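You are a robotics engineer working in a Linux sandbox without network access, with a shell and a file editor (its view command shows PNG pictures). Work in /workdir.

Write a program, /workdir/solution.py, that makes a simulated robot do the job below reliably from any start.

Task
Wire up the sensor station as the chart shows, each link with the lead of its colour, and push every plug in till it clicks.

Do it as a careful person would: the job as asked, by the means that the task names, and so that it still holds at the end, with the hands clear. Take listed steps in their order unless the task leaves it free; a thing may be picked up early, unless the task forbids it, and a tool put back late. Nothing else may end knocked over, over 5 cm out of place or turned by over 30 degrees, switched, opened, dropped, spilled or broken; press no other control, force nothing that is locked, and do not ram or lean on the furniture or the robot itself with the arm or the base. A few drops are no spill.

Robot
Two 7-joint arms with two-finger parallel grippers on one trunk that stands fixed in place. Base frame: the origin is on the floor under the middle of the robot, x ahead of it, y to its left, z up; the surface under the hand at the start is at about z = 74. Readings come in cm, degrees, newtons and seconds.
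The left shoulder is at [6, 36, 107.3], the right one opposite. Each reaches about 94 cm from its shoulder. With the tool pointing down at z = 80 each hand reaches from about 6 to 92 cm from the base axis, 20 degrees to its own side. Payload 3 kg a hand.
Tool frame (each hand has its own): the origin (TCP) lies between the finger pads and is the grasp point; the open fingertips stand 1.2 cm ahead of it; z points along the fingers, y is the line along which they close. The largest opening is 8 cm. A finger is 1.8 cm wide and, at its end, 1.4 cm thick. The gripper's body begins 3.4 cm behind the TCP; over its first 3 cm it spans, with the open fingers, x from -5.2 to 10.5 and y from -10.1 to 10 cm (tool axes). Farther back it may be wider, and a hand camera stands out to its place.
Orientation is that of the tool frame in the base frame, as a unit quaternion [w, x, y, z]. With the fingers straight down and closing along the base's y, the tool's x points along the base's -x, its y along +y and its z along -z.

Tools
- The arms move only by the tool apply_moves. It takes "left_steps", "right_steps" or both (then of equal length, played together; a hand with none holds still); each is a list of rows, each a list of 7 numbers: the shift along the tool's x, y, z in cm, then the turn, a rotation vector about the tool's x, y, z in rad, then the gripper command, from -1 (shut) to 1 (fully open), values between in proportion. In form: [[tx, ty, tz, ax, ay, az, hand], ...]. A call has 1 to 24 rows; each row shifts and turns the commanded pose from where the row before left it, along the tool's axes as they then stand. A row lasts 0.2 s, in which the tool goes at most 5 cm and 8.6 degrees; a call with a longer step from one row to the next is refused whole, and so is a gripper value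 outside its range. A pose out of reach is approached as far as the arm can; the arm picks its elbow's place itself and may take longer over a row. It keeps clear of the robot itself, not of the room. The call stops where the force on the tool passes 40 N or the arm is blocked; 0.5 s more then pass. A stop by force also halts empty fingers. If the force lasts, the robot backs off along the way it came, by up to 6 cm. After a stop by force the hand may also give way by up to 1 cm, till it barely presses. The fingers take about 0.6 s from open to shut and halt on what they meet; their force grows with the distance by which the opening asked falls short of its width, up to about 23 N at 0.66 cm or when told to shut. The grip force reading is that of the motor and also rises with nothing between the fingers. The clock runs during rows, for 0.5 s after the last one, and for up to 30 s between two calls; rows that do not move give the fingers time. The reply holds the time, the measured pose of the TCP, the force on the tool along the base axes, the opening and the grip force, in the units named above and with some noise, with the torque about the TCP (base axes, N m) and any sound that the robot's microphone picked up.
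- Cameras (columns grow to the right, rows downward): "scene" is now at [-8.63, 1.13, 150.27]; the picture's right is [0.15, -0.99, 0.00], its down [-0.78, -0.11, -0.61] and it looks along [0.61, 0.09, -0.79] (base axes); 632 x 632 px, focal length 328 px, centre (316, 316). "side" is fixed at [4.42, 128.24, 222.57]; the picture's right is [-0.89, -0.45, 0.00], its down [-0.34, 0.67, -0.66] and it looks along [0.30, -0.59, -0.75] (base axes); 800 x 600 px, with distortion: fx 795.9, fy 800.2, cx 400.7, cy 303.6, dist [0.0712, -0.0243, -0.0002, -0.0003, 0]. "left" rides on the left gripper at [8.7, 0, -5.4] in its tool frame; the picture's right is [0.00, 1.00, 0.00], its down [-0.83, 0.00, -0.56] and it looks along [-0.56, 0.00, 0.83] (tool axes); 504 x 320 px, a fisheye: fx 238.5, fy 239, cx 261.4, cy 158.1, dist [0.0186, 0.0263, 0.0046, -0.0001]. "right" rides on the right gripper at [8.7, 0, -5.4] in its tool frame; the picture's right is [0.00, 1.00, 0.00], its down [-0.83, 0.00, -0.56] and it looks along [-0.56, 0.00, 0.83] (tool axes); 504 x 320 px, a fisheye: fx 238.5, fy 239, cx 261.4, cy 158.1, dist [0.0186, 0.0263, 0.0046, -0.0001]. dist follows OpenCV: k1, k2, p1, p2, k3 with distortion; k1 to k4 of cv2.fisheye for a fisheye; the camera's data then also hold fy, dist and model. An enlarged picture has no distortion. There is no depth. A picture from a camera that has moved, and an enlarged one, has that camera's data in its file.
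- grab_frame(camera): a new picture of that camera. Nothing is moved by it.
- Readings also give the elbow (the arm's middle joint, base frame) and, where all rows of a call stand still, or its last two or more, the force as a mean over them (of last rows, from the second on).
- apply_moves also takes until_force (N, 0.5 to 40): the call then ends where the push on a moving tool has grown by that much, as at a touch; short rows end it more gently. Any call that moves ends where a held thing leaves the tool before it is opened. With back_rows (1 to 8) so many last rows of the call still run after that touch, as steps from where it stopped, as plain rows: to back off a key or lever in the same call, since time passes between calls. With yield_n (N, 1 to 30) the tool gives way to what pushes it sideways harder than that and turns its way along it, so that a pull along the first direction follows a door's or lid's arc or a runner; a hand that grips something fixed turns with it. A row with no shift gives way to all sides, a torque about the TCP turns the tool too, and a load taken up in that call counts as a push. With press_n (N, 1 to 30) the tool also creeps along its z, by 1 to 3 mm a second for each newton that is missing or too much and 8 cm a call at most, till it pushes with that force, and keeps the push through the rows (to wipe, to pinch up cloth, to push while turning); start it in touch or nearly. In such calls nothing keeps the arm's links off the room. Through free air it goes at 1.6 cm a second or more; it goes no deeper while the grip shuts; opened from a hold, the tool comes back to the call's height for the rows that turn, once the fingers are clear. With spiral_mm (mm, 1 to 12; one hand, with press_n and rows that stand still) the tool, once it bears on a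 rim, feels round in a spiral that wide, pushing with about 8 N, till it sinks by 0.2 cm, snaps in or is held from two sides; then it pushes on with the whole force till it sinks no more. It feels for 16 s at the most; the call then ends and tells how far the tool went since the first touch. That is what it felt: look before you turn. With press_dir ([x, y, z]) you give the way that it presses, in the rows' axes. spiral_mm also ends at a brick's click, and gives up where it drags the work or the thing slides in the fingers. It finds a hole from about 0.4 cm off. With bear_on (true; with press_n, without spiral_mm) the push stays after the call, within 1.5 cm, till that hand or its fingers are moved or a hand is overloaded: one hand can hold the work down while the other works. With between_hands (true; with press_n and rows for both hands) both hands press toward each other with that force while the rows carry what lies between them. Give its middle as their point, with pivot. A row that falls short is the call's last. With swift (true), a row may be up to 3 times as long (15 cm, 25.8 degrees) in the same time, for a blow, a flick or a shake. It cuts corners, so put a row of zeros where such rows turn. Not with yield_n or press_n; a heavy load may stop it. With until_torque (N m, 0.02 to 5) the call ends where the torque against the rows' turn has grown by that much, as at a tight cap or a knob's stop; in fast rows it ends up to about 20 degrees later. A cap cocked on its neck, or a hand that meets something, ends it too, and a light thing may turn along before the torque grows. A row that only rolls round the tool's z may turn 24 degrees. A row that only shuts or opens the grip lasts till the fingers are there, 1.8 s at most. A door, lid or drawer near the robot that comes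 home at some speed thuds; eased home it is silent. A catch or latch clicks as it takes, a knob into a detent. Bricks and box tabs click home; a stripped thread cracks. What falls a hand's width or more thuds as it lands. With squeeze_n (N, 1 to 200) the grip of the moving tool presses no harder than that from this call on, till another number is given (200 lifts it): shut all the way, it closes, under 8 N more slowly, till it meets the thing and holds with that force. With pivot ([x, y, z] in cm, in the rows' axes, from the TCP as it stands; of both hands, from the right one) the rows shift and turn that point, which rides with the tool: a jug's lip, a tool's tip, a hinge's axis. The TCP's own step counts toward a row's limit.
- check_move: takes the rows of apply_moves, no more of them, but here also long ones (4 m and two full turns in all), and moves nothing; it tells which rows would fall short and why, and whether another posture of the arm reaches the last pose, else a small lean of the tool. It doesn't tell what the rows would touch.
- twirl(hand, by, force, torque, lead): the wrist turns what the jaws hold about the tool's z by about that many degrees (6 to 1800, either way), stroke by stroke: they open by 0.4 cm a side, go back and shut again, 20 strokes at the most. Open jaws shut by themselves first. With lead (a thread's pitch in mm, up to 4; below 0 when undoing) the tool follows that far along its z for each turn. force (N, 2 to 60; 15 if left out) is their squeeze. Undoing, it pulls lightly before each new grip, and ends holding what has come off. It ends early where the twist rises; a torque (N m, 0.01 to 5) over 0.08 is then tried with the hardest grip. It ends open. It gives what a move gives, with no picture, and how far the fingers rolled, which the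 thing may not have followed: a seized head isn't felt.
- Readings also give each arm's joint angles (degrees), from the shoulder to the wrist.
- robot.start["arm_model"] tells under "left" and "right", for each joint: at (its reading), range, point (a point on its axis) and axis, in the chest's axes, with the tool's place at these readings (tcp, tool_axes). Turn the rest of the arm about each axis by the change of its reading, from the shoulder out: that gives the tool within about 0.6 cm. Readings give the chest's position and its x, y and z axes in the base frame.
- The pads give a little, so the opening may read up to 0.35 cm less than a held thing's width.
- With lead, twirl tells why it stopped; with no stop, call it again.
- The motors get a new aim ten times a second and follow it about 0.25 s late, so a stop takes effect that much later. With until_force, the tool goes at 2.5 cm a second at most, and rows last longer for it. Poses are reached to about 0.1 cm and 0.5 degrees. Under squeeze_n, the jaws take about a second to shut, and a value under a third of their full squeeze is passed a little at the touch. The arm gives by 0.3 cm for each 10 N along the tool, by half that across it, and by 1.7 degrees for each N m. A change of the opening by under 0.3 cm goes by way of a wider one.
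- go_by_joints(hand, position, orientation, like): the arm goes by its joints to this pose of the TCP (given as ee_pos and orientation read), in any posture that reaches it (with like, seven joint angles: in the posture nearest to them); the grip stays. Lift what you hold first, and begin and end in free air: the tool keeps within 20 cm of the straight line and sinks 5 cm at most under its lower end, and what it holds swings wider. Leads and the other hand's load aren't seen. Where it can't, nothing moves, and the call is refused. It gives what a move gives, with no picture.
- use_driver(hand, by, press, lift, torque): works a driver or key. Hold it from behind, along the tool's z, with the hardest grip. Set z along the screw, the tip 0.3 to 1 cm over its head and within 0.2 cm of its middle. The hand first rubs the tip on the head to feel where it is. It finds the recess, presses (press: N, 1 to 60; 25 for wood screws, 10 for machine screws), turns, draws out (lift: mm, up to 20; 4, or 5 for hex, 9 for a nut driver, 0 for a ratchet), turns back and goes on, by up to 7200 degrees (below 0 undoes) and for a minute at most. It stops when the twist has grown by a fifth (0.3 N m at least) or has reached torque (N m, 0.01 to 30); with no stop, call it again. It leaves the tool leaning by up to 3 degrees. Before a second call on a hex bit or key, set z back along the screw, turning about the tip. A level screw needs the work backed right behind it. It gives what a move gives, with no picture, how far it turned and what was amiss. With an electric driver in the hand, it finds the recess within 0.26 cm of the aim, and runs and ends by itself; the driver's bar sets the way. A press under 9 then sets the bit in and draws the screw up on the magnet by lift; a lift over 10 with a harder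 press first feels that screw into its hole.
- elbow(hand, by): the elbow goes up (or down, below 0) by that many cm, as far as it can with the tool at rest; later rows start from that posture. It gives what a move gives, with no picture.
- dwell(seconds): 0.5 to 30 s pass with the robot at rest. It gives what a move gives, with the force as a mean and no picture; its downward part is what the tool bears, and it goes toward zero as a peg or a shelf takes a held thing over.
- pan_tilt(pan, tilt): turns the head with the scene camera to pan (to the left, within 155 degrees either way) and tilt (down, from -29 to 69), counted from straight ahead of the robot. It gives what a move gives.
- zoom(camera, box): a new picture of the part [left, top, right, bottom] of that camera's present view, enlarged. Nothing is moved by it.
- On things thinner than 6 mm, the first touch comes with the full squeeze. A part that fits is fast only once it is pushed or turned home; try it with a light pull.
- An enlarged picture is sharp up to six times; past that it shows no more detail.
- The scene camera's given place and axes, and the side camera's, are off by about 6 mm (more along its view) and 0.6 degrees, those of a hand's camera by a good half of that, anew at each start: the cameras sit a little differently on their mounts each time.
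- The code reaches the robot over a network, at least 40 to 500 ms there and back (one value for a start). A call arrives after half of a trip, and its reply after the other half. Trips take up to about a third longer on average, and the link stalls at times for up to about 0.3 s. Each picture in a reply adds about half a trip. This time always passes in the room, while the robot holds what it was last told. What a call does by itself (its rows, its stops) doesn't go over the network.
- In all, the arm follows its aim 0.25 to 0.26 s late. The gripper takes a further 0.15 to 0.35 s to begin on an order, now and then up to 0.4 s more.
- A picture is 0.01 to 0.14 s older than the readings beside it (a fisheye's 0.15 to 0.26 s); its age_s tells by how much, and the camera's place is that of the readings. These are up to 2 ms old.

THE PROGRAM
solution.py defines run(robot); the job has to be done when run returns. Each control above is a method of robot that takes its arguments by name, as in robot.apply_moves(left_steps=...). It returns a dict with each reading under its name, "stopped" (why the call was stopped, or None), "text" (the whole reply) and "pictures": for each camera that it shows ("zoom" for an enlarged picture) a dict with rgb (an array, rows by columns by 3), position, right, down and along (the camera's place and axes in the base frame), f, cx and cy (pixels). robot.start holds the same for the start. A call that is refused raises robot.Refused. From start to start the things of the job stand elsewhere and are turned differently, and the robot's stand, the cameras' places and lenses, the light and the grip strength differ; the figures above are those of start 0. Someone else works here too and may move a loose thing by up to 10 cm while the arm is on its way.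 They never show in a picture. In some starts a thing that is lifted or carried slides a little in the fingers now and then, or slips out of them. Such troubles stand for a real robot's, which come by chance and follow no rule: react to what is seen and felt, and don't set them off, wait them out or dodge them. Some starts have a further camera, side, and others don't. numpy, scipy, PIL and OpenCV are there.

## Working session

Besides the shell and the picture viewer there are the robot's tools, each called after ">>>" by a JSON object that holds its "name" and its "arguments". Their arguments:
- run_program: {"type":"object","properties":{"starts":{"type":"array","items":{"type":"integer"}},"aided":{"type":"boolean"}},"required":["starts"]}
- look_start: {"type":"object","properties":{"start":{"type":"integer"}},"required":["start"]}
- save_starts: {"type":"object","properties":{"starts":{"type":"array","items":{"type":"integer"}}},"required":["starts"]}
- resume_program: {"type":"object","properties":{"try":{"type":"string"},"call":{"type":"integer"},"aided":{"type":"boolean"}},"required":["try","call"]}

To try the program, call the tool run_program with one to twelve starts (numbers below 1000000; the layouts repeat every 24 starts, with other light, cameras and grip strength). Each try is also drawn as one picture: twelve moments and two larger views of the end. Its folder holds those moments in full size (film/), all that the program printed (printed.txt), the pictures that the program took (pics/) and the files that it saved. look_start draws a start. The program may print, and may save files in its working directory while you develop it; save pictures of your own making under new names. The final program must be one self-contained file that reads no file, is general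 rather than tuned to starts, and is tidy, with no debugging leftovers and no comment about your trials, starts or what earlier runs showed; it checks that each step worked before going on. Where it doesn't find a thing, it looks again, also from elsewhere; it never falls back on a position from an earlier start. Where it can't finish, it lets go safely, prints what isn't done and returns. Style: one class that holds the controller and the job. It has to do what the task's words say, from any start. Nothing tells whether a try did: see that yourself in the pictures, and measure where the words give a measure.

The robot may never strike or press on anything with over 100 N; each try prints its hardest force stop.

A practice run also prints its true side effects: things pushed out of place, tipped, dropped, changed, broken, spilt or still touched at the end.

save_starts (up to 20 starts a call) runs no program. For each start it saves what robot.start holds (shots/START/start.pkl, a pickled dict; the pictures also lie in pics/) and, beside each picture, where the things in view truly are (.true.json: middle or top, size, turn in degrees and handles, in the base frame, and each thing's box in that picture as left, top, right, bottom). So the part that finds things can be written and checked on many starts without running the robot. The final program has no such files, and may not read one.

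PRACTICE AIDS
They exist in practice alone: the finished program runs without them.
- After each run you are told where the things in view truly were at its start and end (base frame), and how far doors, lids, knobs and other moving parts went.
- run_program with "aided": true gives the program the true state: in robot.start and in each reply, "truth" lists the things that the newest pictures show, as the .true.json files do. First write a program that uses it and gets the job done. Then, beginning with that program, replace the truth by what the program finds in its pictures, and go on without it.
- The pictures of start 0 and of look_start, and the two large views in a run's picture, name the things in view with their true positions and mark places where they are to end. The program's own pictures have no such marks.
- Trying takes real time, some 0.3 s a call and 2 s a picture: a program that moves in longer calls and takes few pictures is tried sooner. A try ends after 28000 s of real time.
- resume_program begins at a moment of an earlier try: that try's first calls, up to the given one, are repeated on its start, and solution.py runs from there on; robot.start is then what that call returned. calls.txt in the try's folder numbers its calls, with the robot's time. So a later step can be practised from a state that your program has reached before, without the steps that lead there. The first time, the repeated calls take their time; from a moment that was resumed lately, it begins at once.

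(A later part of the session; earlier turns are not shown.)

```bash
cd /workdir && cat src/g_hands.py src/h_job.py src/final_run.py
```

```text
    # ------------------------------------------------------- handling the leads

    @staticmethod
    def raised(stance, by):
        return stance[0] + by * UP, *stance[1:]

    def grasp(self, hand, stance):
        """Lowers the open fingers till they skim the bench and shuts them; False if they land on something."""
        above = self.raised(stance, 2.2)
        if (self.move(hand, above) or not self.settle(hand, above)
                or self.move(hand, self.raised(stance, 0.6), step=0.45, until_force=4.0)):
            return False
        if not self.bench_felt:
            self.shift(hand, -1.2 * UP, step=0.06, until_force=3.0)
            higher = self.pose(hand)[0][2] - stance[0][2] + SKIM
            if higher > 0.3:
                return False
            self.bench, self.bench_felt, stance = self.bench + higher, True, self.raised(stance, higher)
        stopped = self.move(hand, stance, step=0.12, until_force=3.0)
        if stopped and np.linalg.norm(self.pose(hand)[0] - stance[0]) > 0.22:
            return False
        self.settle(hand, stance, 0.05)
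        self.set_gap(hand, 0.0)
        self.bench_felt = self.width(hand) > 0.1
        return True

    def let_go(self, hand, gap):
        """Opens the fingers and lifts them clear."""
        self.set_gap(hand, gap)
        self.shift(hand, HOVER * UP, step=2.5)

    def put_down(self, hand):
        """Lowers what the hand holds to the nearest free stretch of the bench and lets go of it."""
        place, yaw, tilt = self.stance(hand)
        dx, dy = (x.ravel() for x in np.meshgrid(*[np.arange(-24.0, 25.0, 2.0)] * 2))
        lows, _, _ = self.raised(self.low_stance(place + np.c_[dx, dy, 0 * dx], yaw, tilt), 0.5)
        spare = np.minimum(self.margin(hand, lows, yaw + 0 * dx, tilt) - 2.5, self.inland(lows) - 8.0)
        low = lows[np.argmin(np.hypot(dx, dy) - 20.0 * np.minimum(spare, 0.0))]
        self.move(hand, (np.r_[low[:2], max(place[2], low[2])], yaw, tilt), step=1.0, until_force=6.0)
        self.shift(hand, (low[2] - self.pose(hand)[0][2]) * UP, step=0.5, until_force=4.0)
        self.let_go(hand, 7.0)    # wide, or the cable may stay on the ledge behind a fingertip

    def hover(self, hand, stance, gap, target):
        """Takes the hand over a grasp and looks at it."""
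        self.gap[hand] = gap
        self.travel(hand, self.raised(stance, HOVER), rest=2)
        return self.look_down(hand, target, 5.5)

    def hang_and_lay(self, hand, lay, via):
        """Lifts the held lead clear of the bench, over the place via if given, and lays it down through the stances."""
        start, top = self.stance(hand), lay[0]
        rise, outward = top[0][2] - start[0][2], np.sign(self.local(start[0])[1]) * self.across
        if via is None:
            via = self.drawn_in(start[0] - 0.1 * rise * self.heading(start[1]), 14.0)
        for wide in (0.0, 4.0, 8.0):
            middle = np.r_[via[:2], start[0][2] + 0.55 * rise] + wide * outward
            overs = np.linspace(np.r_[middle[:2], top[0][2]], top[0], 11)
            over = overs[np.argmax(np.r_[self.spare_reach(hand, overs[:-1], *top[1:]) > 1.0, True])]
            lift = [self.raised(start, HOVER), (middle, *start[1:]), (over, *top[1:])]
            if self.way_clearance(*lift, top) >= LEEWAY:
                break
        if self.move(hand, *lift, step=2.0, until_force=5.0):
            self.misses.append(start[0])
            if self.width(hand) > 0.1:    # the lead is caught somewhere
                self.move(hand, lift[0], step=2.5)
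            return False
        return not (self.move(hand, top, step=1.2, rest=12) or self.move(hand, *lay[1:], step=3.5, rest=3))

    def relay(self, index, hand, planned, lay, via):
        """Takes the cable near the planned stance and lays the lead out anew."""
        self.relaid.append(index)
        self.misses.append(planned[0])
        view = self.hover(hand, planned, CABLE_GAP, self.under(planned[0]))
        found = self.close_grasp(view, index, hand, planned)
        if found is None:
            return
        stance, gap = found
        self.gap[hand] = gap
        if self.grasp(hand, stance) and self.width(hand) > 0.1:
            self.hang_and_lay(hand, lay, via)
            self.put_down(hand)
        else:
            self.let_go(hand, gap)

    def holds_plug(self, hand):
        return 2 * PLUG_R - 0.4 < self.width(hand) < 2 * PLUG_R + 0.15

    def pick(self, index, hand, plug):
        """Takes the plug from the bench, after a close look at it."""
        for _ in range(3):
            view = self.hover(hand, self.plug_stance(*plug[:2]), PLUG_GAP, plug[0])
            found = [other for other in self.find_plugs(view, index) if np.linalg.norm(other[0] - plug[0]) < 2.5]
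            if not found:
                return False
            expected, plug = plug, min(found, key=lambda other: np.linalg.norm(other[0] - plug[0]))
            if self.margin(hand, *self.plug_stance(*plug[:2])) < -0.3:
                return False
            if np.linalg.norm(plug[0] - expected[0]) < 1.0 and abs(self.wrap(plug[1] - expected[1])) < 8.0:
                break
        if self.plug_cover(view, *plug[:2]) > 0.8:
            self.misses.append(plug[0])
            return False
        if self.grasp(hand, self.plug_stance(*plug[:2])) and self.holds_plug(hand):
            return True
        self.let_go(hand, PLUG_GAP)
        return False

    def before(self, socket):
        """The stance before a socket in which the held plug is looked at."""
        return self.sockets[socket] - STAND_OFF * self.inward - 0.6 * UP, self.facing, PLUG_TILT

    def carry(self, hand, socket, anchors):
        """Takes the held plug round the station's corner to a place before the socket, with its cable held up."""
        start, end = self.stance(hand), self.before(socket)
        u, v, _ = self.local(start[0])
        slack = min(((HANG - 13.0) ** 2 - np.sum((start[0] - anchor) ** 2) for anchor in anchors), default=0.0)
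        height = np.sqrt(np.clip(slack, HOVER ** 2, 18.0 ** 2))
        z = start[0][2] + height
        for wide in (0.0, 4.0, 8.0):
            way = [self.raised(start, height), (np.r_[end[0][:2], z] - 9.0 * self.inward, *end[1:])]
            if u > -STAND_OFF:
                way.insert(1, (self.world([-STAND_OFF, v + np.sign(v) * wide, z]), *end[1:]))
            if self.way_clearance(*way) >= LEEWAY:
                break
        return not self.move(hand, *way, end, step=2.0, rest=2, until_force=6.0)

    def held_plug(self, hand, trust):
        """The held plug's tip in the tool's axes and its pitch; trust is the share of the seen pitch that counts."""
        place, axes = self.pose(hand)
        level = axes @ self.tool_axes(0.0, PLUG_TILT).T    # along, across and above a plug held as it was taken
        usual = place + level @ [SHOULDER - PLUG_HOLD, 0.0, -PLUG_RISE]
        picture = self.zoom(hand, usual + self.corners([1.5, 0, 0], 2.2, 1.4, 1.2) @ level.T)
        image = cv2.GaussianBlur(np.log(picture["rgb"].astype(np.float32) + 20.0), (0, 0), 1.5)

        def rim(middles, radii, angles):
            """The colours just inside and just outside arcs round the middles; angles count from the top."""
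            outward = np.outer(np.sin(np.radians(angles)), level[:, 1]) + np.outer(np.cos(np.radians(angles)), level[:, 2])
            return [self.sample(image, self.project(picture, middles[:, None] + np.multiply.outer(radii + side, outward)))
                    for side in (-0.035, 0.035)]

        def strength(step):
            return np.mean(np.maximum(step, 0) / (np.abs(step) + 0.2), -1)

        def edge(inside, outside):
            return strength(np.linalg.norm(outside - inside, axis=-1))

        def colour_ends(inside, outside):
            return strength(np.ptp(inside, axis=-1) - np.ptp(outside, axis=-1))

        across, above, size = (x.ravel() for x in np.meshgrid(
            np.arange(-0.21, 0.22, 0.03), np.arange(-1.0, 1.01, 0.025), np.arange(0.91, 1.1, 0.03)))
        rears = usual + np.outer(across, level[:, 1]) + np.outer(above, level[:, 2])
        fit = (1.0 - 0.2 * np.abs(above)) * (1.0 - 2.0 * np.abs(size - 1.0))
        for side in (-1, 1):
            fit *= edge(*rim(rears, 0.73 * size, side * np.arange(85.0, 141.0, 5.0)))
        fit *= edge(*rim(rears - 0.2 * level[:, 0], 0.52 * size, np.arange(-70.0, 71.0, 10.0))) ** 0.5
        rear, size = rears[fit.argmax()], size[fit.argmax()]
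        pitches = np.arange(-25.0, 25.1, 0.5)
        ways = np.outer(np.cos(np.radians(pitches)), level[:, 0]) + np.outer(np.sin(np.radians(pitches)), level[:, 2])
        sleeve, front = (rim(rear + (along - SHOULDER) * ways, radius * size, np.arange(-45.0, 46.0, 5.0))
                         for along, radius in ((SLEEVE, 0.74), (FRONT, 0.72)))
        own = self.sample(image, self.project(picture, rear + 0.5 * level[:, 2]))
        own -= own.mean()
        stain = np.clip(np.minimum(sleeve[1] @ own, front[1] @ own) / (own @ own + 0.05), 0, 1).mean(-1)
        lean = colour_ends(*sleeve) + np.maximum(edge(*front) - 2.0 * colour_ends(*front), 0) - stain
        best = np.argmax(lean * (1.0 - 0.015 * np.abs(pitches)))
        if fit.max() < 0.08 or lean[best] < 0.25:
            rear, trust = usual, 0.0
        best = np.argmin(np.abs(pitches - trust * pitches[best]))
        return (rear + (TIP - SHOULDER) * ways[best] - place) @ axes * [1, 0, 1], pitches[best]

    def press(self, hand, force, **options):
        """Pushes into the sockets; True if a plug clicks home."""
        mark = len(self.sounds)
        self.play(hand, [np.zeros(6)] * 3, press_n=force, press_dir=list(self.inward @ self.pose(hand)[1]), **options)
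        return self.heard("snap", mark)

    def insert(self, hand, socket):
        """Pushes the held plug into the socket till it clicks; False if it has to be taken anew."""
        for attempt, (trust, sweep) in enumerate(((0.6, 0.0), (0.0, 2.0), (1.0, -1.5))):
            tip, pitch = self.held_plug(hand, trust)
            tilt = np.clip(PLUG_TILT - pitch, 5.0, 29.0)
            if not self.holds_plug(hand):
                return False
            short = 0.45 if sweep else 0.7
            ready = self.sockets[socket] - self.tool_axes(self.facing, tilt) @ tip - short * self.inward
            way = (ready + sweep * UP - 1.5 * self.inward, ready + sweep * UP, ready)    # sweeps a cable aside
            if self.move(hand, *((place, self.facing, tilt) for place in way), step=1.0):
                return False
            if not self.settle(hand, (ready, self.facing, tilt), 0.06):
                return False
            self.doubtful.add(socket)
            if self.press(hand, 15.0, spiral_mm=5.0 + 1.5 * attempt):
                return True
            if (self.pose(hand)[0] - ready) @ self.inward > short + 0.3 and self.press(hand, 20.0):
                return True
            self.shift(hand, -3.5 * self.inward, step=1.0)
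            self.move(hand, self.before(socket), rest=2)
            if not self.holds_plug(hand):
                return False
            self.doubtful.discard(socket)
        return False

    def leave_in(self, hand, socket):
        """Lets go of a plug that is home."""
        self.plugged.add(socket)
        self.doubtful.discard(socket)
        self.set_gap(hand, PLUG_GAP + 0.4)
        self.shift(hand, HOVER * UP - 2.0 * self.inward, step=2.0)

    def plug_in(self, view, index, hand, plug, via):
        """Takes a plug from the bench to one of its sockets."""
        if not self.pick(index, hand, plug):
            self.misses.append(plug[0])
            return
        if self.anchors(index):
            socket, there = self.open_sockets(index)[0], False
        else:
            _, socket, lay = self.first_socket(view, index, hand)
            there = self.hang_and_lay(hand, lay, via)
        there = there or self.holds_plug(hand) and self.carry(hand, socket, self.anchors(index))
        if there and self.insert(hand, socket):
            self.leave_in(hand, socket)
        else:
            self.put_down(hand)

    def take_hold(self, hand, socket):
        """Shuts the fingers on a plug that stands in its socket; False if there is none."""
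        place = self.sockets[socket] + (PLUG_HOLD - FRONT - 0.15) * self.inward + PLUG_RISE * UP
        stance = (place, self.facing, PLUG_TILT)
        self.gap[hand] = PLUG_GAP + 0.4
        self.travel(hand, self.raised(stance, HOVER))
        self.move(hand, stance, step=0.5, until_force=4.0)
        self.set_gap(hand, 0.0)
        if self.holds_plug(hand):
            return True
        self.plugged.discard(socket)
        self.doubtful.discard(socket)
        self.let_go(hand, PLUG_GAP + 0.4)
        return False

    def push_home(self, socket):
        """Makes sure that a plug is all the way in."""
        hand = max(HANDS, key=lambda hand: self.spare_reach(hand, *self.before(socket)))
        if self.take_hold(hand, socket):
            if self.press(hand, 18.0):
                self.doubtful -= self.plugged
            self.leave_in(hand, socket)

    def begin_anew(self, view, index, via):
        """Draws a lead's one plug out, lays the other end in a better place and plugs it in again."""
        hand, (socket,) = self.own_hand(index), self.plugged.intersection(self.links[index]["sockets"])
        self.relaid.append(index)
        if not self.take_hold(hand, socket):
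            return
        self.shift(hand, -1.5 * self.inward, step=0.25)
        self.plugged.discard(socket)
        self.doubtful = {socket}
        self.move(hand, self.before(socket), step=1.0)
        if self.holds_plug(hand):
            self.doubtful.discard(socket)
            _, socket, lay = self.first_socket(view, index, hand)
            if not self.hang_and_lay(hand, lay, 0.3 * self.pose(hand)[0] + 0.7 * lay[0][0] if via is None else via):
                self.move(hand, self.before(socket), step=2.0)
        if self.holds_plug(hand) and self.insert(hand, socket):
            self.leave_in(hand, socket)
        else:
            self.put_down(hand)

    # ----------------------------------------------------------------- the job

    def precedence(self, view, index, traces):
        """A begun lead goes first, then one on top, one in the way, one with room to be laid; a stubborn one waits."""
        buried = self.buried(view, index, traces)
        in_the_way = any((np.abs(self.local(trace)[:, :2] + [12.0, 0.0]) < [12.0, self.solids[0, 1, 1]]).all(-1).any()
                         for trace in traces)
        return (self.relaid.count(index) // 3, len(self.open_sockets(index)), buried * (buried > 0.25), not in_the_way,
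                -self.first_socket(view, index, self.own_hand(index))[0])

    def step(self, view):
        """Plugs in one plug, or lays one out in the open; False if the view offers neither."""
        traces = {index: self.loose_traces(view, index) for index in range(len(self.links)) if self.open_sockets(index)}
        for index in sorted(traces, key=lambda index: self.precedence(view, index, traces[index])):
            plugs = self.find_plugs(view, index)[:len(self.open_sockets(index))]
            via = self.overhang(traces[index]) if len(plugs) < len(self.open_sockets(index)) else None
            for plug in sorted(plugs, key=lambda plug: (self.missed(plug[0]), -self.outside(plug[0]))):
                if hand := self.hand_for(view, index, plug):
                    self.plug_in(view, index, hand, plug, via)
                    return True
            if self.anchors(index):
                self.begin_anew(view, index, via)
                return True
            if plan := self.plan_relay(view, index, traces[index], plugs):
                self.relay(index, *plan, via)
                return True
        return False

    def review(self, view):
        """Strikes off the sockets that the view shows without their plug."""
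        for index, link in enumerate(self.links):
            for socket in link["sockets"]:
                if socket in self.plugged | self.doubtful and not self.holds_lead(view, index, socket):
                    self.doubtful -= self.plugged if socket in self.plugged else {socket}
                    self.plugged.discard(socket)

    def wire(self):
        """Looks and takes one step after another till every plug has clicked and is seen in its socket."""
        self.survey(self.read_station())
        idle = 0
        for _ in range(MOST_STEPS):
            view = self.look()
            self.review(view)
            if self.doubtful:
                self.push_home(min(self.doubtful))
            elif len(self.plugged) == len(self.sockets):
                return
            elif not (self.step(view) or any(self.step(other) for other in self.looks_from_hands())):
                self.misses.clear()
                idle += 1
                if idle == 2:
                    raise RuntimeError("there is no way to take hold of the remaining leads")
        raise RuntimeError("the plugs would not go in")

    def work(self):
        """Does the job, or says what is left of it; either way the hands end empty and clear."""
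        try:
            self.wire()
            print("The station is wired as the chart shows; every plug has clicked.")
        except (RuntimeError, self.robot.Refused) as trouble:
            left = [row for row, link in enumerate(self.links, 1) if not self.plugged.issuperset(link["sockets"])]
            print(f"Not done: {trouble}. Links of the chart not wired, counted from the top: {left or 'all'}.")
        finally:
            for hand in HANDS:
                if self.gap[hand] == 0.0:
                    self.put_down(hand)
            self.park()


def run(robot):
    Wiring(robot).work()
```

```bash
cd /workdir && cat src/e_leads.py src/f_plan.py
```

```text
    # ------------------------------------------------------- finding the leads

    @staticmethod
    def tint(rgb):
        """The colour without its brightness."""
        logs = np.log(rgb + 8.0)
        return logs[..., [0, 2]] - logs[..., 1:2]

    @staticmethod
    def likeness(tints, wanted):
        """How far tints, counted from the bench's, agree with the wanted one, from 0 to 1."""
        ratio = (tints[..., 0] + 1j * tints[..., 1]) / complex(*wanted)
        off = np.abs(np.angle(ratio, deg=True))
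        return (np.clip(ratio.real / 0.75, 0, 1) * np.clip((29.0 - off) / 14.0, 0, 1)).astype(np.float32)

    @staticmethod
    def cells(view, points):
        """Where the top view shows the points."""
        eye, corner = view["eye"], view["corner"]
        flat = eye + (points - eye) * ((corner[2] - eye[2]) / (points[..., 2:] - eye[2]))
        return (flat - corner)[..., :2] / MAP_STEP + 0.5

    def inland(self, points):
        """How far points lie inside the bench's edge."""
        return -(points[..., :2] @ self.edges[:, :2].T + self.edges[:, 2]).max(-1)

    def drawn_in(self, place, by):
        """The place, brought at least this far inside the bench's edge."""
        for *normal, offset in self.edges:
            place = place - max(place[:2] @ normal + offset + by, 0.0) * np.r_[normal, 0.0]
        return place

    def outline_bench(self, grid, colours, seen):
        """Keeps the bench's edges and the leads' tints as they stand out from its own."""
        middle = seen & (np.abs(self.local(grid)[..., 0]) < 15.0)
        tints, light = self.tint(colours), colours.sum(-1)
        self.bench_tint = np.median(tints[middle], 0)
        top = seen & (np.linalg.norm(tints - self.bench_tint, axis=-1) < 0.12) & (light > 0.8 * np.median(light[middle]))
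        top = cv2.morphologyEx(top.astype(np.uint8), cv2.MORPH_OPEN, np.ones((15, 15), np.uint8))
        _, parts, sizes, _ = cv2.connectedComponentsWithStats(top)
        top = (top > 0) & (sizes[parts, cv2.CC_STAT_AREA] * MAP_STEP ** 2 > 300.0)
        self.edges = ConvexHull(grid[::5, ::5][top[::5, ::5], :2]).equations
        for link in self.links:
            link["tint"] = self.tint(link["colour"]) - self.bench_tint

    def top_view(self, pictures, middle, half):
        """Maps of the bench from pictures taken at one place: each lead, bare metal, and anything at all."""
        corner = np.r_[middle[:2] - half, self.bench + CABLE_R]
        grid = self.plane(corner, np.eye(3)[0], np.eye(3)[1], 2 * np.asarray(half), MAP_STEP)
        view = {"corner": corner, "eye": pictures[0]["position"], "pictures": pictures}
        colours = self.colours_at(pictures, grid)
        seen = np.isfinite(colours[..., 0]).astype(np.uint8)
        for low, high in self.solids:
            box = self.world(self.corners((low + high) / 2, *((high - low) / 2 + 0.3)))
            box[:, 2] = np.minimum(box[:, 2], view["eye"][2] - 2.0)
            cv2.fillConvexPoly(seen, cv2.convexHull(self.cells(view, box).astype(np.int32)), 0)
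        seen = (seen > 0) & ((grid - view["eye"]) @ pictures[0]["free side"] > 0)
        colours = np.nan_to_num(colours)
        if self.edges is None:
            self.outline_bench(grid, colours, seen)
        seen &= self.inland(grid[:, :, :2]) > 0.3
        tints = self.tint(colours)
        own = np.median(tints[seen], 0) if seen.any() else np.ones(2)
        tints = (tints - own) * seen[..., None]
        view["leads"] = [self.likeness(tints, link["tint"]) for link in self.links]
        view["seen"] = seen.astype(np.float32)
        view["metal"] = self.likeness(tints, -0.7 * own)
        view["things"] = np.clip(np.linalg.norm(tints, axis=-1) / 0.4, 0, 1).astype(np.float32)
        return view

    def look(self):
        """A top view of the whole bench, from the head."""
        self.park()
        pictures = [self.zoom("scene", self.corners(self.world([2, v, self.bench]), 27, 23, 0)) for v in (-44, 0, 44)]
        return self.top_view(pictures, self.world([2, 0, 0]), (29.0, 68.0))

    def look_down(self, hand, middle, half):
        """A top view of a patch of the bench, from a hand."""
        return self.top_view([self.zoom(hand, self.corners(middle, half, half, 0))], middle, (1.5 * half,) * 2)

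    def looks_from_hands(self):
        """Top views of the bench beside and before the station, one after another, from the hands."""
        for hand in HANDS:
            for u, v, yaw in ((12.0, 36.0, -50.0), (-6.0, 46.0, 0.0), (-10.0, 14.0, 0.0)):
                middle = self.world([u, v * SIDE[hand], self.bench])
                self.travel(hand, self.aim(hand, middle, self.facing + yaw * SIDE[hand], 0.0, 36.0, 65.0), rest=2)
                yield self.look_down(hand, middle, 17.0)
            self.park()

    def holds_lead(self, view, index, socket):
        """Whether the head's view shows a plug of that lead in the socket."""
        place = self.sockets[socket]
        face = self.plane(place + 1.5 * (self.across + UP), -self.across, -UP, (3.0, 3.0), 0.05)
        hole = self.ring_match(self.colours_at(view["pictures"], face), 0.05)[24:37, 24:37].max()
        body = self.colours_at(view["pictures"], place + (PLUG_SPOTS["body"] - [FRONT, 0, 0]) @ self.frame.T)
        return hole < 0.75 and self.likeness(self.tint(body) - self.bench_tint, self.links[index]["tint"]).mean() > 0.25

    def other_leads(self, view, index, plugged=None):
        """The map of all leads but this one; with plugged, of those alone that are, or aren't, wired up."""
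        return np.max([0 * view["metal"]] + [lead for other, lead in enumerate(view["leads"]) if other != index
                                             and plugged in (None, not self.open_sockets(other))], 0)

    def buried(self, view, index, traces):
        """How much of a lead's traced cable lies under other loose leads."""
        others, total = self.other_leads(view, index, False), 0.0
        for trace in traces:
            cells = self.cells(view, np.linspace(trace[2:-3], trace[3:-2], 10, endpoint=False))
            total += 0.1 * np.maximum(self.sample(others, cells) - self.sample(view["leads"][index], cells), 0).sum()
        return total

    def overhang(self, traces):
        """A place just past the bench's edge where the traced cable runs over it, or None."""
        ends = [end for trace in traces if self.inland(trace).max() > 5.0 for end in trace[[0, -1]]]
        end = min(ends, key=self.inland, default=None)
        if end is None or self.inland(end) > 2.0:
            return None
        normal = self.edges[np.argmax(self.edges @ np.r_[end[:2], 1.0]), :2]
        return end + (self.inland(end) + 2.5) * np.r_[normal, 0.0]

    def plug_match(self, view, index, places, yaws):
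        """How well the view agrees with a plug of that lead at each place and yaw, from 0 to 1."""
        axis = self.heading(yaws)
        side = self.unit(np.cross(axis, view["eye"] - places))
        frames = np.stack(np.broadcast_arrays(axis, side, np.cross(side, axis)), -2)
        lead, metal = view["leads"][index], view["metal"]

        def values(image, part):
            return self.sample(image, self.cells(view, places[..., None, :] + PLUG_SPOTS[part] @ frames))

        def clear(part):
            return (values(view["seen"], part) - np.maximum(values(lead, part), values(metal, part))).mean(-1)

        parts = [values(lead, "body").mean(-1), values(lead, "tail").mean(-1), values(metal, "metal").mean(-1),
                 clear("beside"), clear("ahead"), clear("behind")]
        return np.prod([(0.05 + 0.95 * part) ** power for part, power in zip(parts, PLUG_WEIGHTS)], 0)

    def find_plugs(self, view, index):
        """The plugs of a lead that lie on the bench, as (place, yaw, match), the surest first."""
        thick = cv2.GaussianBlur(view["leads"][index], (0, 0), 0.4 / MAP_STEP)[::3, ::3]
        spots = np.argwhere(thick > 0.6)
        spots = spots[np.argsort(-thick[tuple(spots.T)])[:600], ::-1] * 3 * MAP_STEP
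        if not len(spots):
            return []
        yaws = np.tile(np.arange(-180.0, 180.0, 12.0), (len(spots), 1))
        bodies = view["corner"] + np.c_[spots, np.zeros(len(spots))]
        bodies += (view["eye"] - bodies) * (PLUG_R - CABLE_R) / (view["eye"][2] - view["corner"][2])
        places = (bodies[:, None] + 0.5 * self.heading(yaws)).reshape(-1, 3)
        yaws = yaws.ravel()
        match = self.plug_match(view, index, places, yaws)
        nudges = np.indices((5, 5, 5)).reshape(3, -1).T - 2.0
        plugs = []
        while match.max() > 0.45 and len(plugs) < 6:
            place, yaw = places[match.argmax()], yaws[match.argmax()]
            match[np.linalg.norm(places - place, axis=-1) < 1.0] = 0
            for size in (0.2, 0.1, 0.05):
                near, turned = place + size * nudges * [1, 1, 0], yaw + 20.0 * size * nudges[:, 2]
                fine = self.plug_match(view, index, near, turned)
                weight = np.maximum(fine - 0.98 * fine.max(), 0) + 1e-9
                place, yaw = np.average(near, 0, weight), np.average(turned, 0, weight)
            offsets = (places - place) @ self.tool_axes(yaw, 0.0)
            match[(np.abs(offsets[:, 0]) < 4.0) & (np.abs(offsets[:, 1]) < 1.1)] = 0
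            plugs.append((place, self.wrap(yaw), fine.max()))
        plugs.sort(key=lambda plug: -plug[2])
        return [plug for k, plug in enumerate(plugs) if plug[2] > PLUG_SURE
                and all(np.linalg.norm(plug[0] - surer[0]) > 1.2 for surer in plugs[:k])]

    def trace(self, view, index, start, yaws):
        """Follows a lead's cable from a point on it, setting out along one of the yaws; a point to each cm."""
        ridge = cv2.GaussianBlur(view["leads"][index], (0, 0), 0.15 / MAP_STEP)
        yaws, turns = np.atleast_1d(yaws).astype(float), np.arange(-32.0, 33.0, 4.0)
        paths = np.tile(np.r_[start[:2], view["corner"][2]], (len(yaws), 1, 1))
        scores, best, best_score = np.zeros(len(yaws)), paths[0], 0.0
        for _ in range(int(LEAD_LENGTH) - 5):
            yaws = yaws[:, None] + turns
            steps = paths[:, -1, None, None] + self.heading(yaws)[:, :, None] * np.array([[0.33], [0.67], [1.0]])
            gains = self.sample(ridge, self.cells(view, steps)).mean(-1) - 0.3 - (turns / 70.0) ** 2
            scores, ends, yaws = (scores[:, None] + gains).ravel(), steps[:, :, -1].reshape(-1, 3), yaws.ravel()
            order = np.argsort(-scores)[:1000]
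            _, firsts = np.unique(np.round(np.c_[ends[order, :2] / 0.2, yaws[order] / 8.0]), axis=0, return_index=True)
            kept = order[np.sort(firsts)[:150]]
            paths = np.concatenate([paths[kept // len(turns)], ends[kept, None]], 1)
            scores, yaws = scores[kept], yaws[kept]
            if scores[0] > best_score:
                best, best_score = paths[0], scores[0]
            elif scores[0] < best_score - 1.5:
                break
        return best

    def loose_traces(self, view, index):
        """The stretches of a lead's cable that the view shows, the longest first."""
        lead = view["leads"][index]
        thin = cv2.GaussianBlur(lead, (0, 0), 0.2 / MAP_STEP) - cv2.GaussianBlur(lead, (0, 0), 0.6 / MAP_STEP)
        seeds = self.peaks(thin, 0.15, 31)[:40, ::-1] * MAP_STEP + view["corner"][:2]
        traces = []
        while len(seeds) and len(traces) < 8:
            half = self.trace(view, index, seeds[0], np.arange(0, 360, 20))
            whole = self.trace(view, index, half[-1], self.bearing(half[-2] - half[-1])) if len(half) > 1 else half
            traces.append(whole)
            seeds = seeds[np.linalg.norm(seeds[:, None] - np.vstack([half, whole])[:, :2], axis=-1).min(1) > 1.0]
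        return sorted((trace for trace in traces if len(trace) >= 7), key=len, reverse=True)

    # ---------------------------------------------------------------- planning

    @staticmethod
    def box_points(low, high):
        """Points on the faces of a box."""
        lines = [np.linspace(a, b, int(np.ceil((b - a) / 2.4)) + 1) for a, b in zip(low, high)]
        points = np.stack(np.meshgrid(*lines), -1).reshape(-1, 3)
        return points[((points == low) | (points == high)).any(1)]

    def clearance(self, place, yaw, tilt):
        """How far the hand at these stances stays from the station and the plugs in it."""
        axes = (self.frame.T @ self.tool_axes(yaw, tilt)).swapaxes(-1, -2)
        points = (self.local(place)[..., None, :] + self.hand_points @ axes).astype(np.float32)
        points = np.ascontiguousarray(np.moveaxis(points, -1, 0))
        plugs = [self.local(self.sockets[i]) + [[-7.0, -0.6, -4.0], [0.0, 0.6, 0.6]] for i in self.plugged]
        gaps = [np.max([np.maximum(a - x, x - b) for a, b, x in zip(low, high, points)], 0).min(-1)
                for low, high in np.float32([*self.solids, *plugs])]
        return np.min(gaps, 0)

    def margin(self, hand, *stance):
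        """What stances have to spare in reach and clearance; below 0 where they can't be taken."""
        return np.minimum(self.spare_reach(hand, *stance), self.clearance(*stance) - LEEWAY)

    def way_clearance(self, *stances):
        """The least clearance on the straight way through the stances."""
        shares = np.linspace(0, 1, 9)
        return min(self.clearance(*(a + np.multiply.outer(shares, b - a) for a, b in zip(start, end))).min()
                   for start, end in zip(stances, stances[1:]))

    def outside(self, places):
        """How far places lie before or beside the station."""
        local = self.local(places)
        return np.maximum(-local[..., 0], np.abs(local[..., 1]) - self.solids[2, 1, 1])

    def cover(self, view, image, place, yaw, inner, outer):
        """The most that the map shows on two strips beside a grasp, where the fingers go."""
        axes = self.tool_axes(yaw, 0.0)
        across = np.linspace(inner + 0 * yaw, outer, 7, axis=-1)
        strips = place[..., None, :] + np.concatenate([across, -across], -1)[..., None] * axes[..., None, :, 1]
        points = strips[..., None, :] + np.linspace(-1.1, 1.0, 6)[:, None] * axes[..., None, None, :, 0]
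        return self.sample(cv2.blur(image, (3, 3)), self.cells(view, points)).max((-2, -1))

    def girth(self, view, place, yaw, radius):
        """Half the width that a rod of this radius has in the top view, with its blur."""
        sight = view["eye"] - place
        slant = np.sum(sight * self.heading(yaw + 90.0), -1) / sight[..., 2]
        return np.hypot(1.0, slant) * (radius + 0.25 + 0.0025 * np.linalg.norm(sight, axis=-1))

    def low_stance(self, place, yaw, tilt):
        """The stance over a place in which the fingertips skim the bench."""
        rise = 1.2 * np.cos(np.radians(tilt)) + 0.9 * np.sin(np.radians(tilt)) + SKIM
        return place * [1, 1, 0] + np.multiply.outer(self.bench + rise, UP), yaw, tilt

    def under(self, places):
        """Where a cable lies on the bench under these places."""
        return places * [1, 1, 0] + (self.bench + CABLE_R) * UP

    def plug_stance(self, place, yaw):
        return self.low_stance(place + PLUG_HOLD * self.heading(yaw), yaw, PLUG_TILT)

    def cable_stance(self, place, yaw, tilt):
        return self.low_stance(place - 0.012 * np.asarray(tilt)[..., None] * self.heading(yaw), yaw, tilt)

    def plug_cover(self, view, place, yaw):
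        return self.cover(view, view["things"], place + PLUG_HOLD * self.heading(yaw), yaw,
                          self.girth(view, place, yaw, PLUG_R + 0.1), PLUG_GAP / 2 + FINGER + 0.1)

    def open_sockets(self, index):
        return [i for i in self.links[index]["sockets"] if i not in self.plugged]

    def anchors(self, index):
        """The places of the sockets that already hold the lead."""
        return [self.sockets[i] for i in self.links[index]["sockets"] if i in self.plugged]

    def plug_margins(self, index, place, yaw):
        """For each hand, what it has to spare in taking a plug from there to its socket."""
        stance = self.plug_stance(place, yaw)
        sockets = self.sockets[self.open_sockets(index)] + (PLUG_HOLD - FRONT) * self.inward
        spare = [np.minimum(self.spare_reach(hand, *stance),
                            4.0 * self.spare_reach(hand, sockets, self.facing, PLUG_TILT).min()) for hand in HANDS]
        return np.minimum(spare, np.minimum(self.clearance(*stance) - LEEWAY, self.inland(place) - 1.0) + 0.01 * np.array(spare))

    def missed(self, places):
        """How many tries have failed close to these places."""
        return sum((np.linalg.norm((places - miss)[..., :2], axis=-1) < 1.6 for miss in self.misses), 0)

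    def own_hand(self, index):
        """The hand on the side of the lead's sockets."""
        return "left" if self.local(self.sockets[self.links[index]["sockets"]])[:, 1].sum() > 0 else "right"

    def hand_for(self, view, index, plug):
        """The hand that can take the plug where it lies, or None."""
        margins = self.plug_margins(index, *plug[:2])
        if margins.max() <= 0 or self.plug_cover(view, *plug[:2]) > 0.6 or self.missed(plug[0]) >= 2:
            return None
        own = self.own_hand(index)
        return own if margins[HANDS.index(own)] > 0 else HANDS[margins.argmax()]

    def landing_scores(self, view, index, places):
        """How well a plug of that lead would lie at these places: clear of other things, the station and the edges."""
        own = cv2.dilate(view["leads"][index], np.ones((51, 51), np.uint8))
        things = np.maximum(view["things"] * (own < 0.5), self.other_leads(view, index))
        room = cv2.distanceTransform((cv2.blur(things, (3, 3)) < 0.6).astype(np.uint8), cv2.DIST_L2, 3) * MAP_STEP
        return (np.minimum(self.sample(room, self.cells(view, places), 7.0), 7.0) + np.minimum(self.outside(places), 17.0)
                + np.minimum(self.inland(places - 10.0 * self.inward), 12.0) + np.minimum(self.inland(places), 16.0))

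    def hanging_stance(self, landing, drop, yaw, tilt):
        """From where a plug that hangs this far under the hand comes down on a landing place."""
        outward = np.sign(self.local(landing)[..., 1:2]) * self.across
        return landing + drop * (UP + 0.11 * self.inward + 0.09 * outward) + 3.5 * UP, yaw, max(tilt, drop - 6.0)

    def first_socket(self, view, index, hand):
        """Which socket to begin a lead with and how to lay it out on the way there, as (score, socket, stances)."""
        sockets, angles, lengths = (x.ravel() for x in np.meshgrid(
            self.open_sockets(index), np.arange(66.0, 115.0, 4.0), (26.0, 29.0, 32.0)))
        landings = (self.sockets[sockets] - SOCKET_RISE * UP
                    + lengths[:, None] * self.heading(self.facing + SIDE[hand] * angles))
        tops, yaw, tilt = self.hanging_stance(landings, HANG, self.facing, PLUG_TILT)
        scores = (self.landing_scores(view, index, landings) + 0.4 * lengths
                  + 3.0 * np.minimum(self.spare_reach(hand, tops, yaw, tilt), 1.0))
        socket, top = int(sockets[scores.argmax()]), (tops[scores.argmax()], yaw, tilt)
        return scores.max(), socket, [top, self.raised(top, -5.0), self.before(socket)]

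    def cable_grasps(self, view, index, hand, traces, costs):
        """The ways to take hold of the traced cable, as (cost, stance, trace, point on it), the best first."""
        others, grasps = self.other_leads(view, index), []
        for number, (trace, cost) in enumerate(zip(traces, costs)):
            points, skews, backs, tilts, spreads = (x.ravel() for x in np.meshgrid(
                np.arange(1, len(trace) - 1), np.arange(-48.0, 49.0, 16.0), (0.0, 180.0), (3.0, 15.0, 28.0), (0, 1.2)))
            if not len(points):
                continue
            places = trace[points]
            yaws = self.wrap(self.bearing(trace[points + 1] - trace[points - 1]) + skews + backs)
            slant = np.radians(np.abs(skews))
            inner = spreads + 1.1 * np.tan(slant) + self.girth(view, places, yaws, CABLE_R + 0.1) / np.cos(slant)
            outer = spreads + np.maximum(CABLE_GAP / 2, 0.9 * np.tan(slant) + 0.6 / np.cos(slant)) + FINGER + 0.1
            cover = np.maximum(self.cover(view, view["things"], places, yaws, inner, outer),
                               self.cover(view, others, places, yaws, 0.0, inner))
            usable = (cover < 0.6) & (inner < 2.8) & (self.inland(places) > 3.0)
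            usable &= self.sample(view["leads"][index], self.cells(view, places)) > 0.4
            total = (cost[points] + (skews / 16.0) ** 2 + tilts / 10.0 + np.abs(yaws) / 60.0 + 20.0 * spreads
                     + 8.0 * self.missed(places))[usable]
            stances = self.cable_stance(places[usable], yaws[usable], tilts[usable])
            margins = self.margin(hand, *stances) if usable.any() else total
            grasps += [(total[k] - 2.0 * min(margins[k], 2.0), tuple(x[k] for x in stances), number, points[usable][k])
                       for k in np.flatnonzero(margins > 0)]
        return sorted(grasps, key=lambda grasp: grasp[0])

    def close_grasp(self, view, index, hand, planned):
        """The best grasp of the cable near the planned one in a close view, as (stance, gap), or None."""
        dx, dy, turns, gaps = (x.ravel() for x in np.meshgrid(
            *[np.arange(-3.0, 3.1, 0.25)] * 2, np.arange(-30.0, 31.0, 10.0), (CABLE_GAP, 2.8, 3.6, 4.6, 5.6)))
        places, yaws = self.under(planned[0] + np.c_[dx, dy, 0 * dx]), planned[1] + turns
        lines = np.linspace(0.3 - gaps / 2, gaps / 2 - 0.3, 15, axis=-1)[..., None] * self.heading(yaws + 90.0)[:, None]
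        held = [self.sample(view["leads"][index], self.cells(view, lines + (places + along * self.heading(yaws))[:, None]))
                for along in (-0.6, 0.6)]
        usable = np.min(np.max(held, -1), 0) > 0.5
        costs = np.hypot(dx, dy) + np.abs(turns) / 30.0 + 2.0 * gaps
        places, yaws, gaps, costs = (x[usable] for x in (places, yaws, gaps, costs))
        if not usable.any():
            return None
        inner, outer = gaps / 2 - 0.1, gaps / 2 + FINGER + 0.1
        usable = np.maximum(self.cover(view, view["things"], places, yaws, inner, outer),
                            self.cover(view, self.other_leads(view, index, True), places, yaws, 0.0, inner)) < 0.6
        costs += (3.0 * self.cover(view, view["things"], places, yaws, inner - 0.3, outer + 0.3)
                  + 5.0 * self.cover(view, self.other_leads(view, index), places, yaws, 0.0, inner))
        for k in np.flatnonzero(usable)[np.argsort(costs[usable])]:
            stance = self.cable_stance(places[k], yaws[k], planned[2])
            if self.margin(hand, *stance) > -0.2:
                return stance, gaps[k]
        return None

    def plan_lay(self, view, index, hand, stance, near, ahead):
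        """How to lay a lead out, held this far from a tip that lies ahead of the hand or not: (score, stances)."""
        drop = max(near, LEAD_LENGTH - near) - 2.0
        u, v, angles = (x.ravel() for x in np.meshgrid(
            np.arange(-10.0, 16.0, 2.5), np.arange(-57.5, 58.0, 2.5), np.arange(10.0, 91.0, 20.0)))
        landings, ways = self.world(np.c_[u, v, 0 * u + self.bench]), self.facing + np.sign(v) * angles
        yaws = self.facing + np.sign(v) * (0.0 if ahead else 75.0)
        ends = landings - LAY * self.heading(ways) + 3.4 * UP
        tops, _, tilt = self.hanging_stance(landings, drop, yaws, stance[2])
        reach = np.minimum(self.spare_reach(hand, tops, yaws, tilt), self.spare_reach(hand, ends, yaws, stance[2]))
        scores = (self.landing_scores(view, index, landings) + np.minimum(self.inland(ends), 14.0)
                  - 0.03 * np.linalg.norm(ends - stance[0], axis=-1) - 2.5 * (not ahead))
        usable = np.flatnonzero((reach > 1.0) & (self.outside(ends) > 8.0) & (self.inland(ends) > 5.0))
        usable = usable[self.plug_margins(index, landings[usable], ways[usable]).max(0) > 0]
        for k in usable[np.argsort(-scores[usable])][:60]:
            arc = np.linspace(tops[k] - 4.0 * UP, ends[k], 4) - landings[k]
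            arc = landings[k] + np.maximum(np.linalg.norm(arc, axis=-1, keepdims=True), LAY) * self.unit(arc)
            lay = [(tops[k], yaws[k], tilt), *zip(arc, [yaws[k]] * 4, np.linspace(tilt, stance[2], 4))]
            lifted = self.raised(stance, tops[k, 2] - stance[0][2])
            if self.way_clearance(lifted, *lay, self.low_stance(*lay[-1])) >= LEEWAY:
                return scores[k], lay
        return None

    def plan_relay(self, view, index, traces, plugs):
        """How to take a loose lead by its cable and lay a plug of it in the open: (hand, stance, lay), or None."""
        tails = [self.trace(view, index, place + TAIL * self.heading(yaw), yaw + 180.0) for place, yaw, _ in plugs]
        nears = ([PLUG_LENGTH + np.arange(len(trace)) for trace in tails]
                 + [np.full(len(trace), LEAD_LENGTH / 2) for trace in traces])
        doubts = [0.0] * len(tails) + [8.0] * len(traces)
        traces, wanted = tails + traces, 8.0 + 3.0 * (self.relaid.count(index) % 3)
        bulk = cv2.GaussianBlur(view["leads"][index], (0, 0), 0.8 / MAP_STEP)
        bulks = [self.sample(bulk, self.cells(view, trace)) for trace in traces]
        costs = [doubt + np.abs(near - wanted) + 25.0 * np.maximum(bulk / (np.median(bulk) + 0.02) - 1.2, 0)
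                 for doubt, near, bulk in zip(doubts, nears, bulks)]
        for hand in sorted(HANDS, key=lambda hand: hand != self.own_hand(index)):
            plans, tried = [], []
            for cost, stance, number, point in self.cable_grasps(view, index, hand, traces, costs):
                if any(np.linalg.norm(stance[0] - place) < 4.0 and abs(stance[1] - yaw) < 90.0 for place, yaw, _ in tried):
                    continue
                tried.append(stance)
                near, onward = nears[number][point], traces[number][point - 1] - traces[number][point + 1]
                ahead = (onward @ self.heading(stance[1]) > 0) == (near <= LEAD_LENGTH / 2)
                if found := self.plan_lay(view, index, hand, stance, near, ahead):
                    plans.append((cost - found[0], hand, stance, found[1]))
                if plans and len(tried) >= 4 or len(tried) == 10:
                    break
            if plans:
                return min(plans, key=lambda plan: plan[0])[1:]
        return None
```

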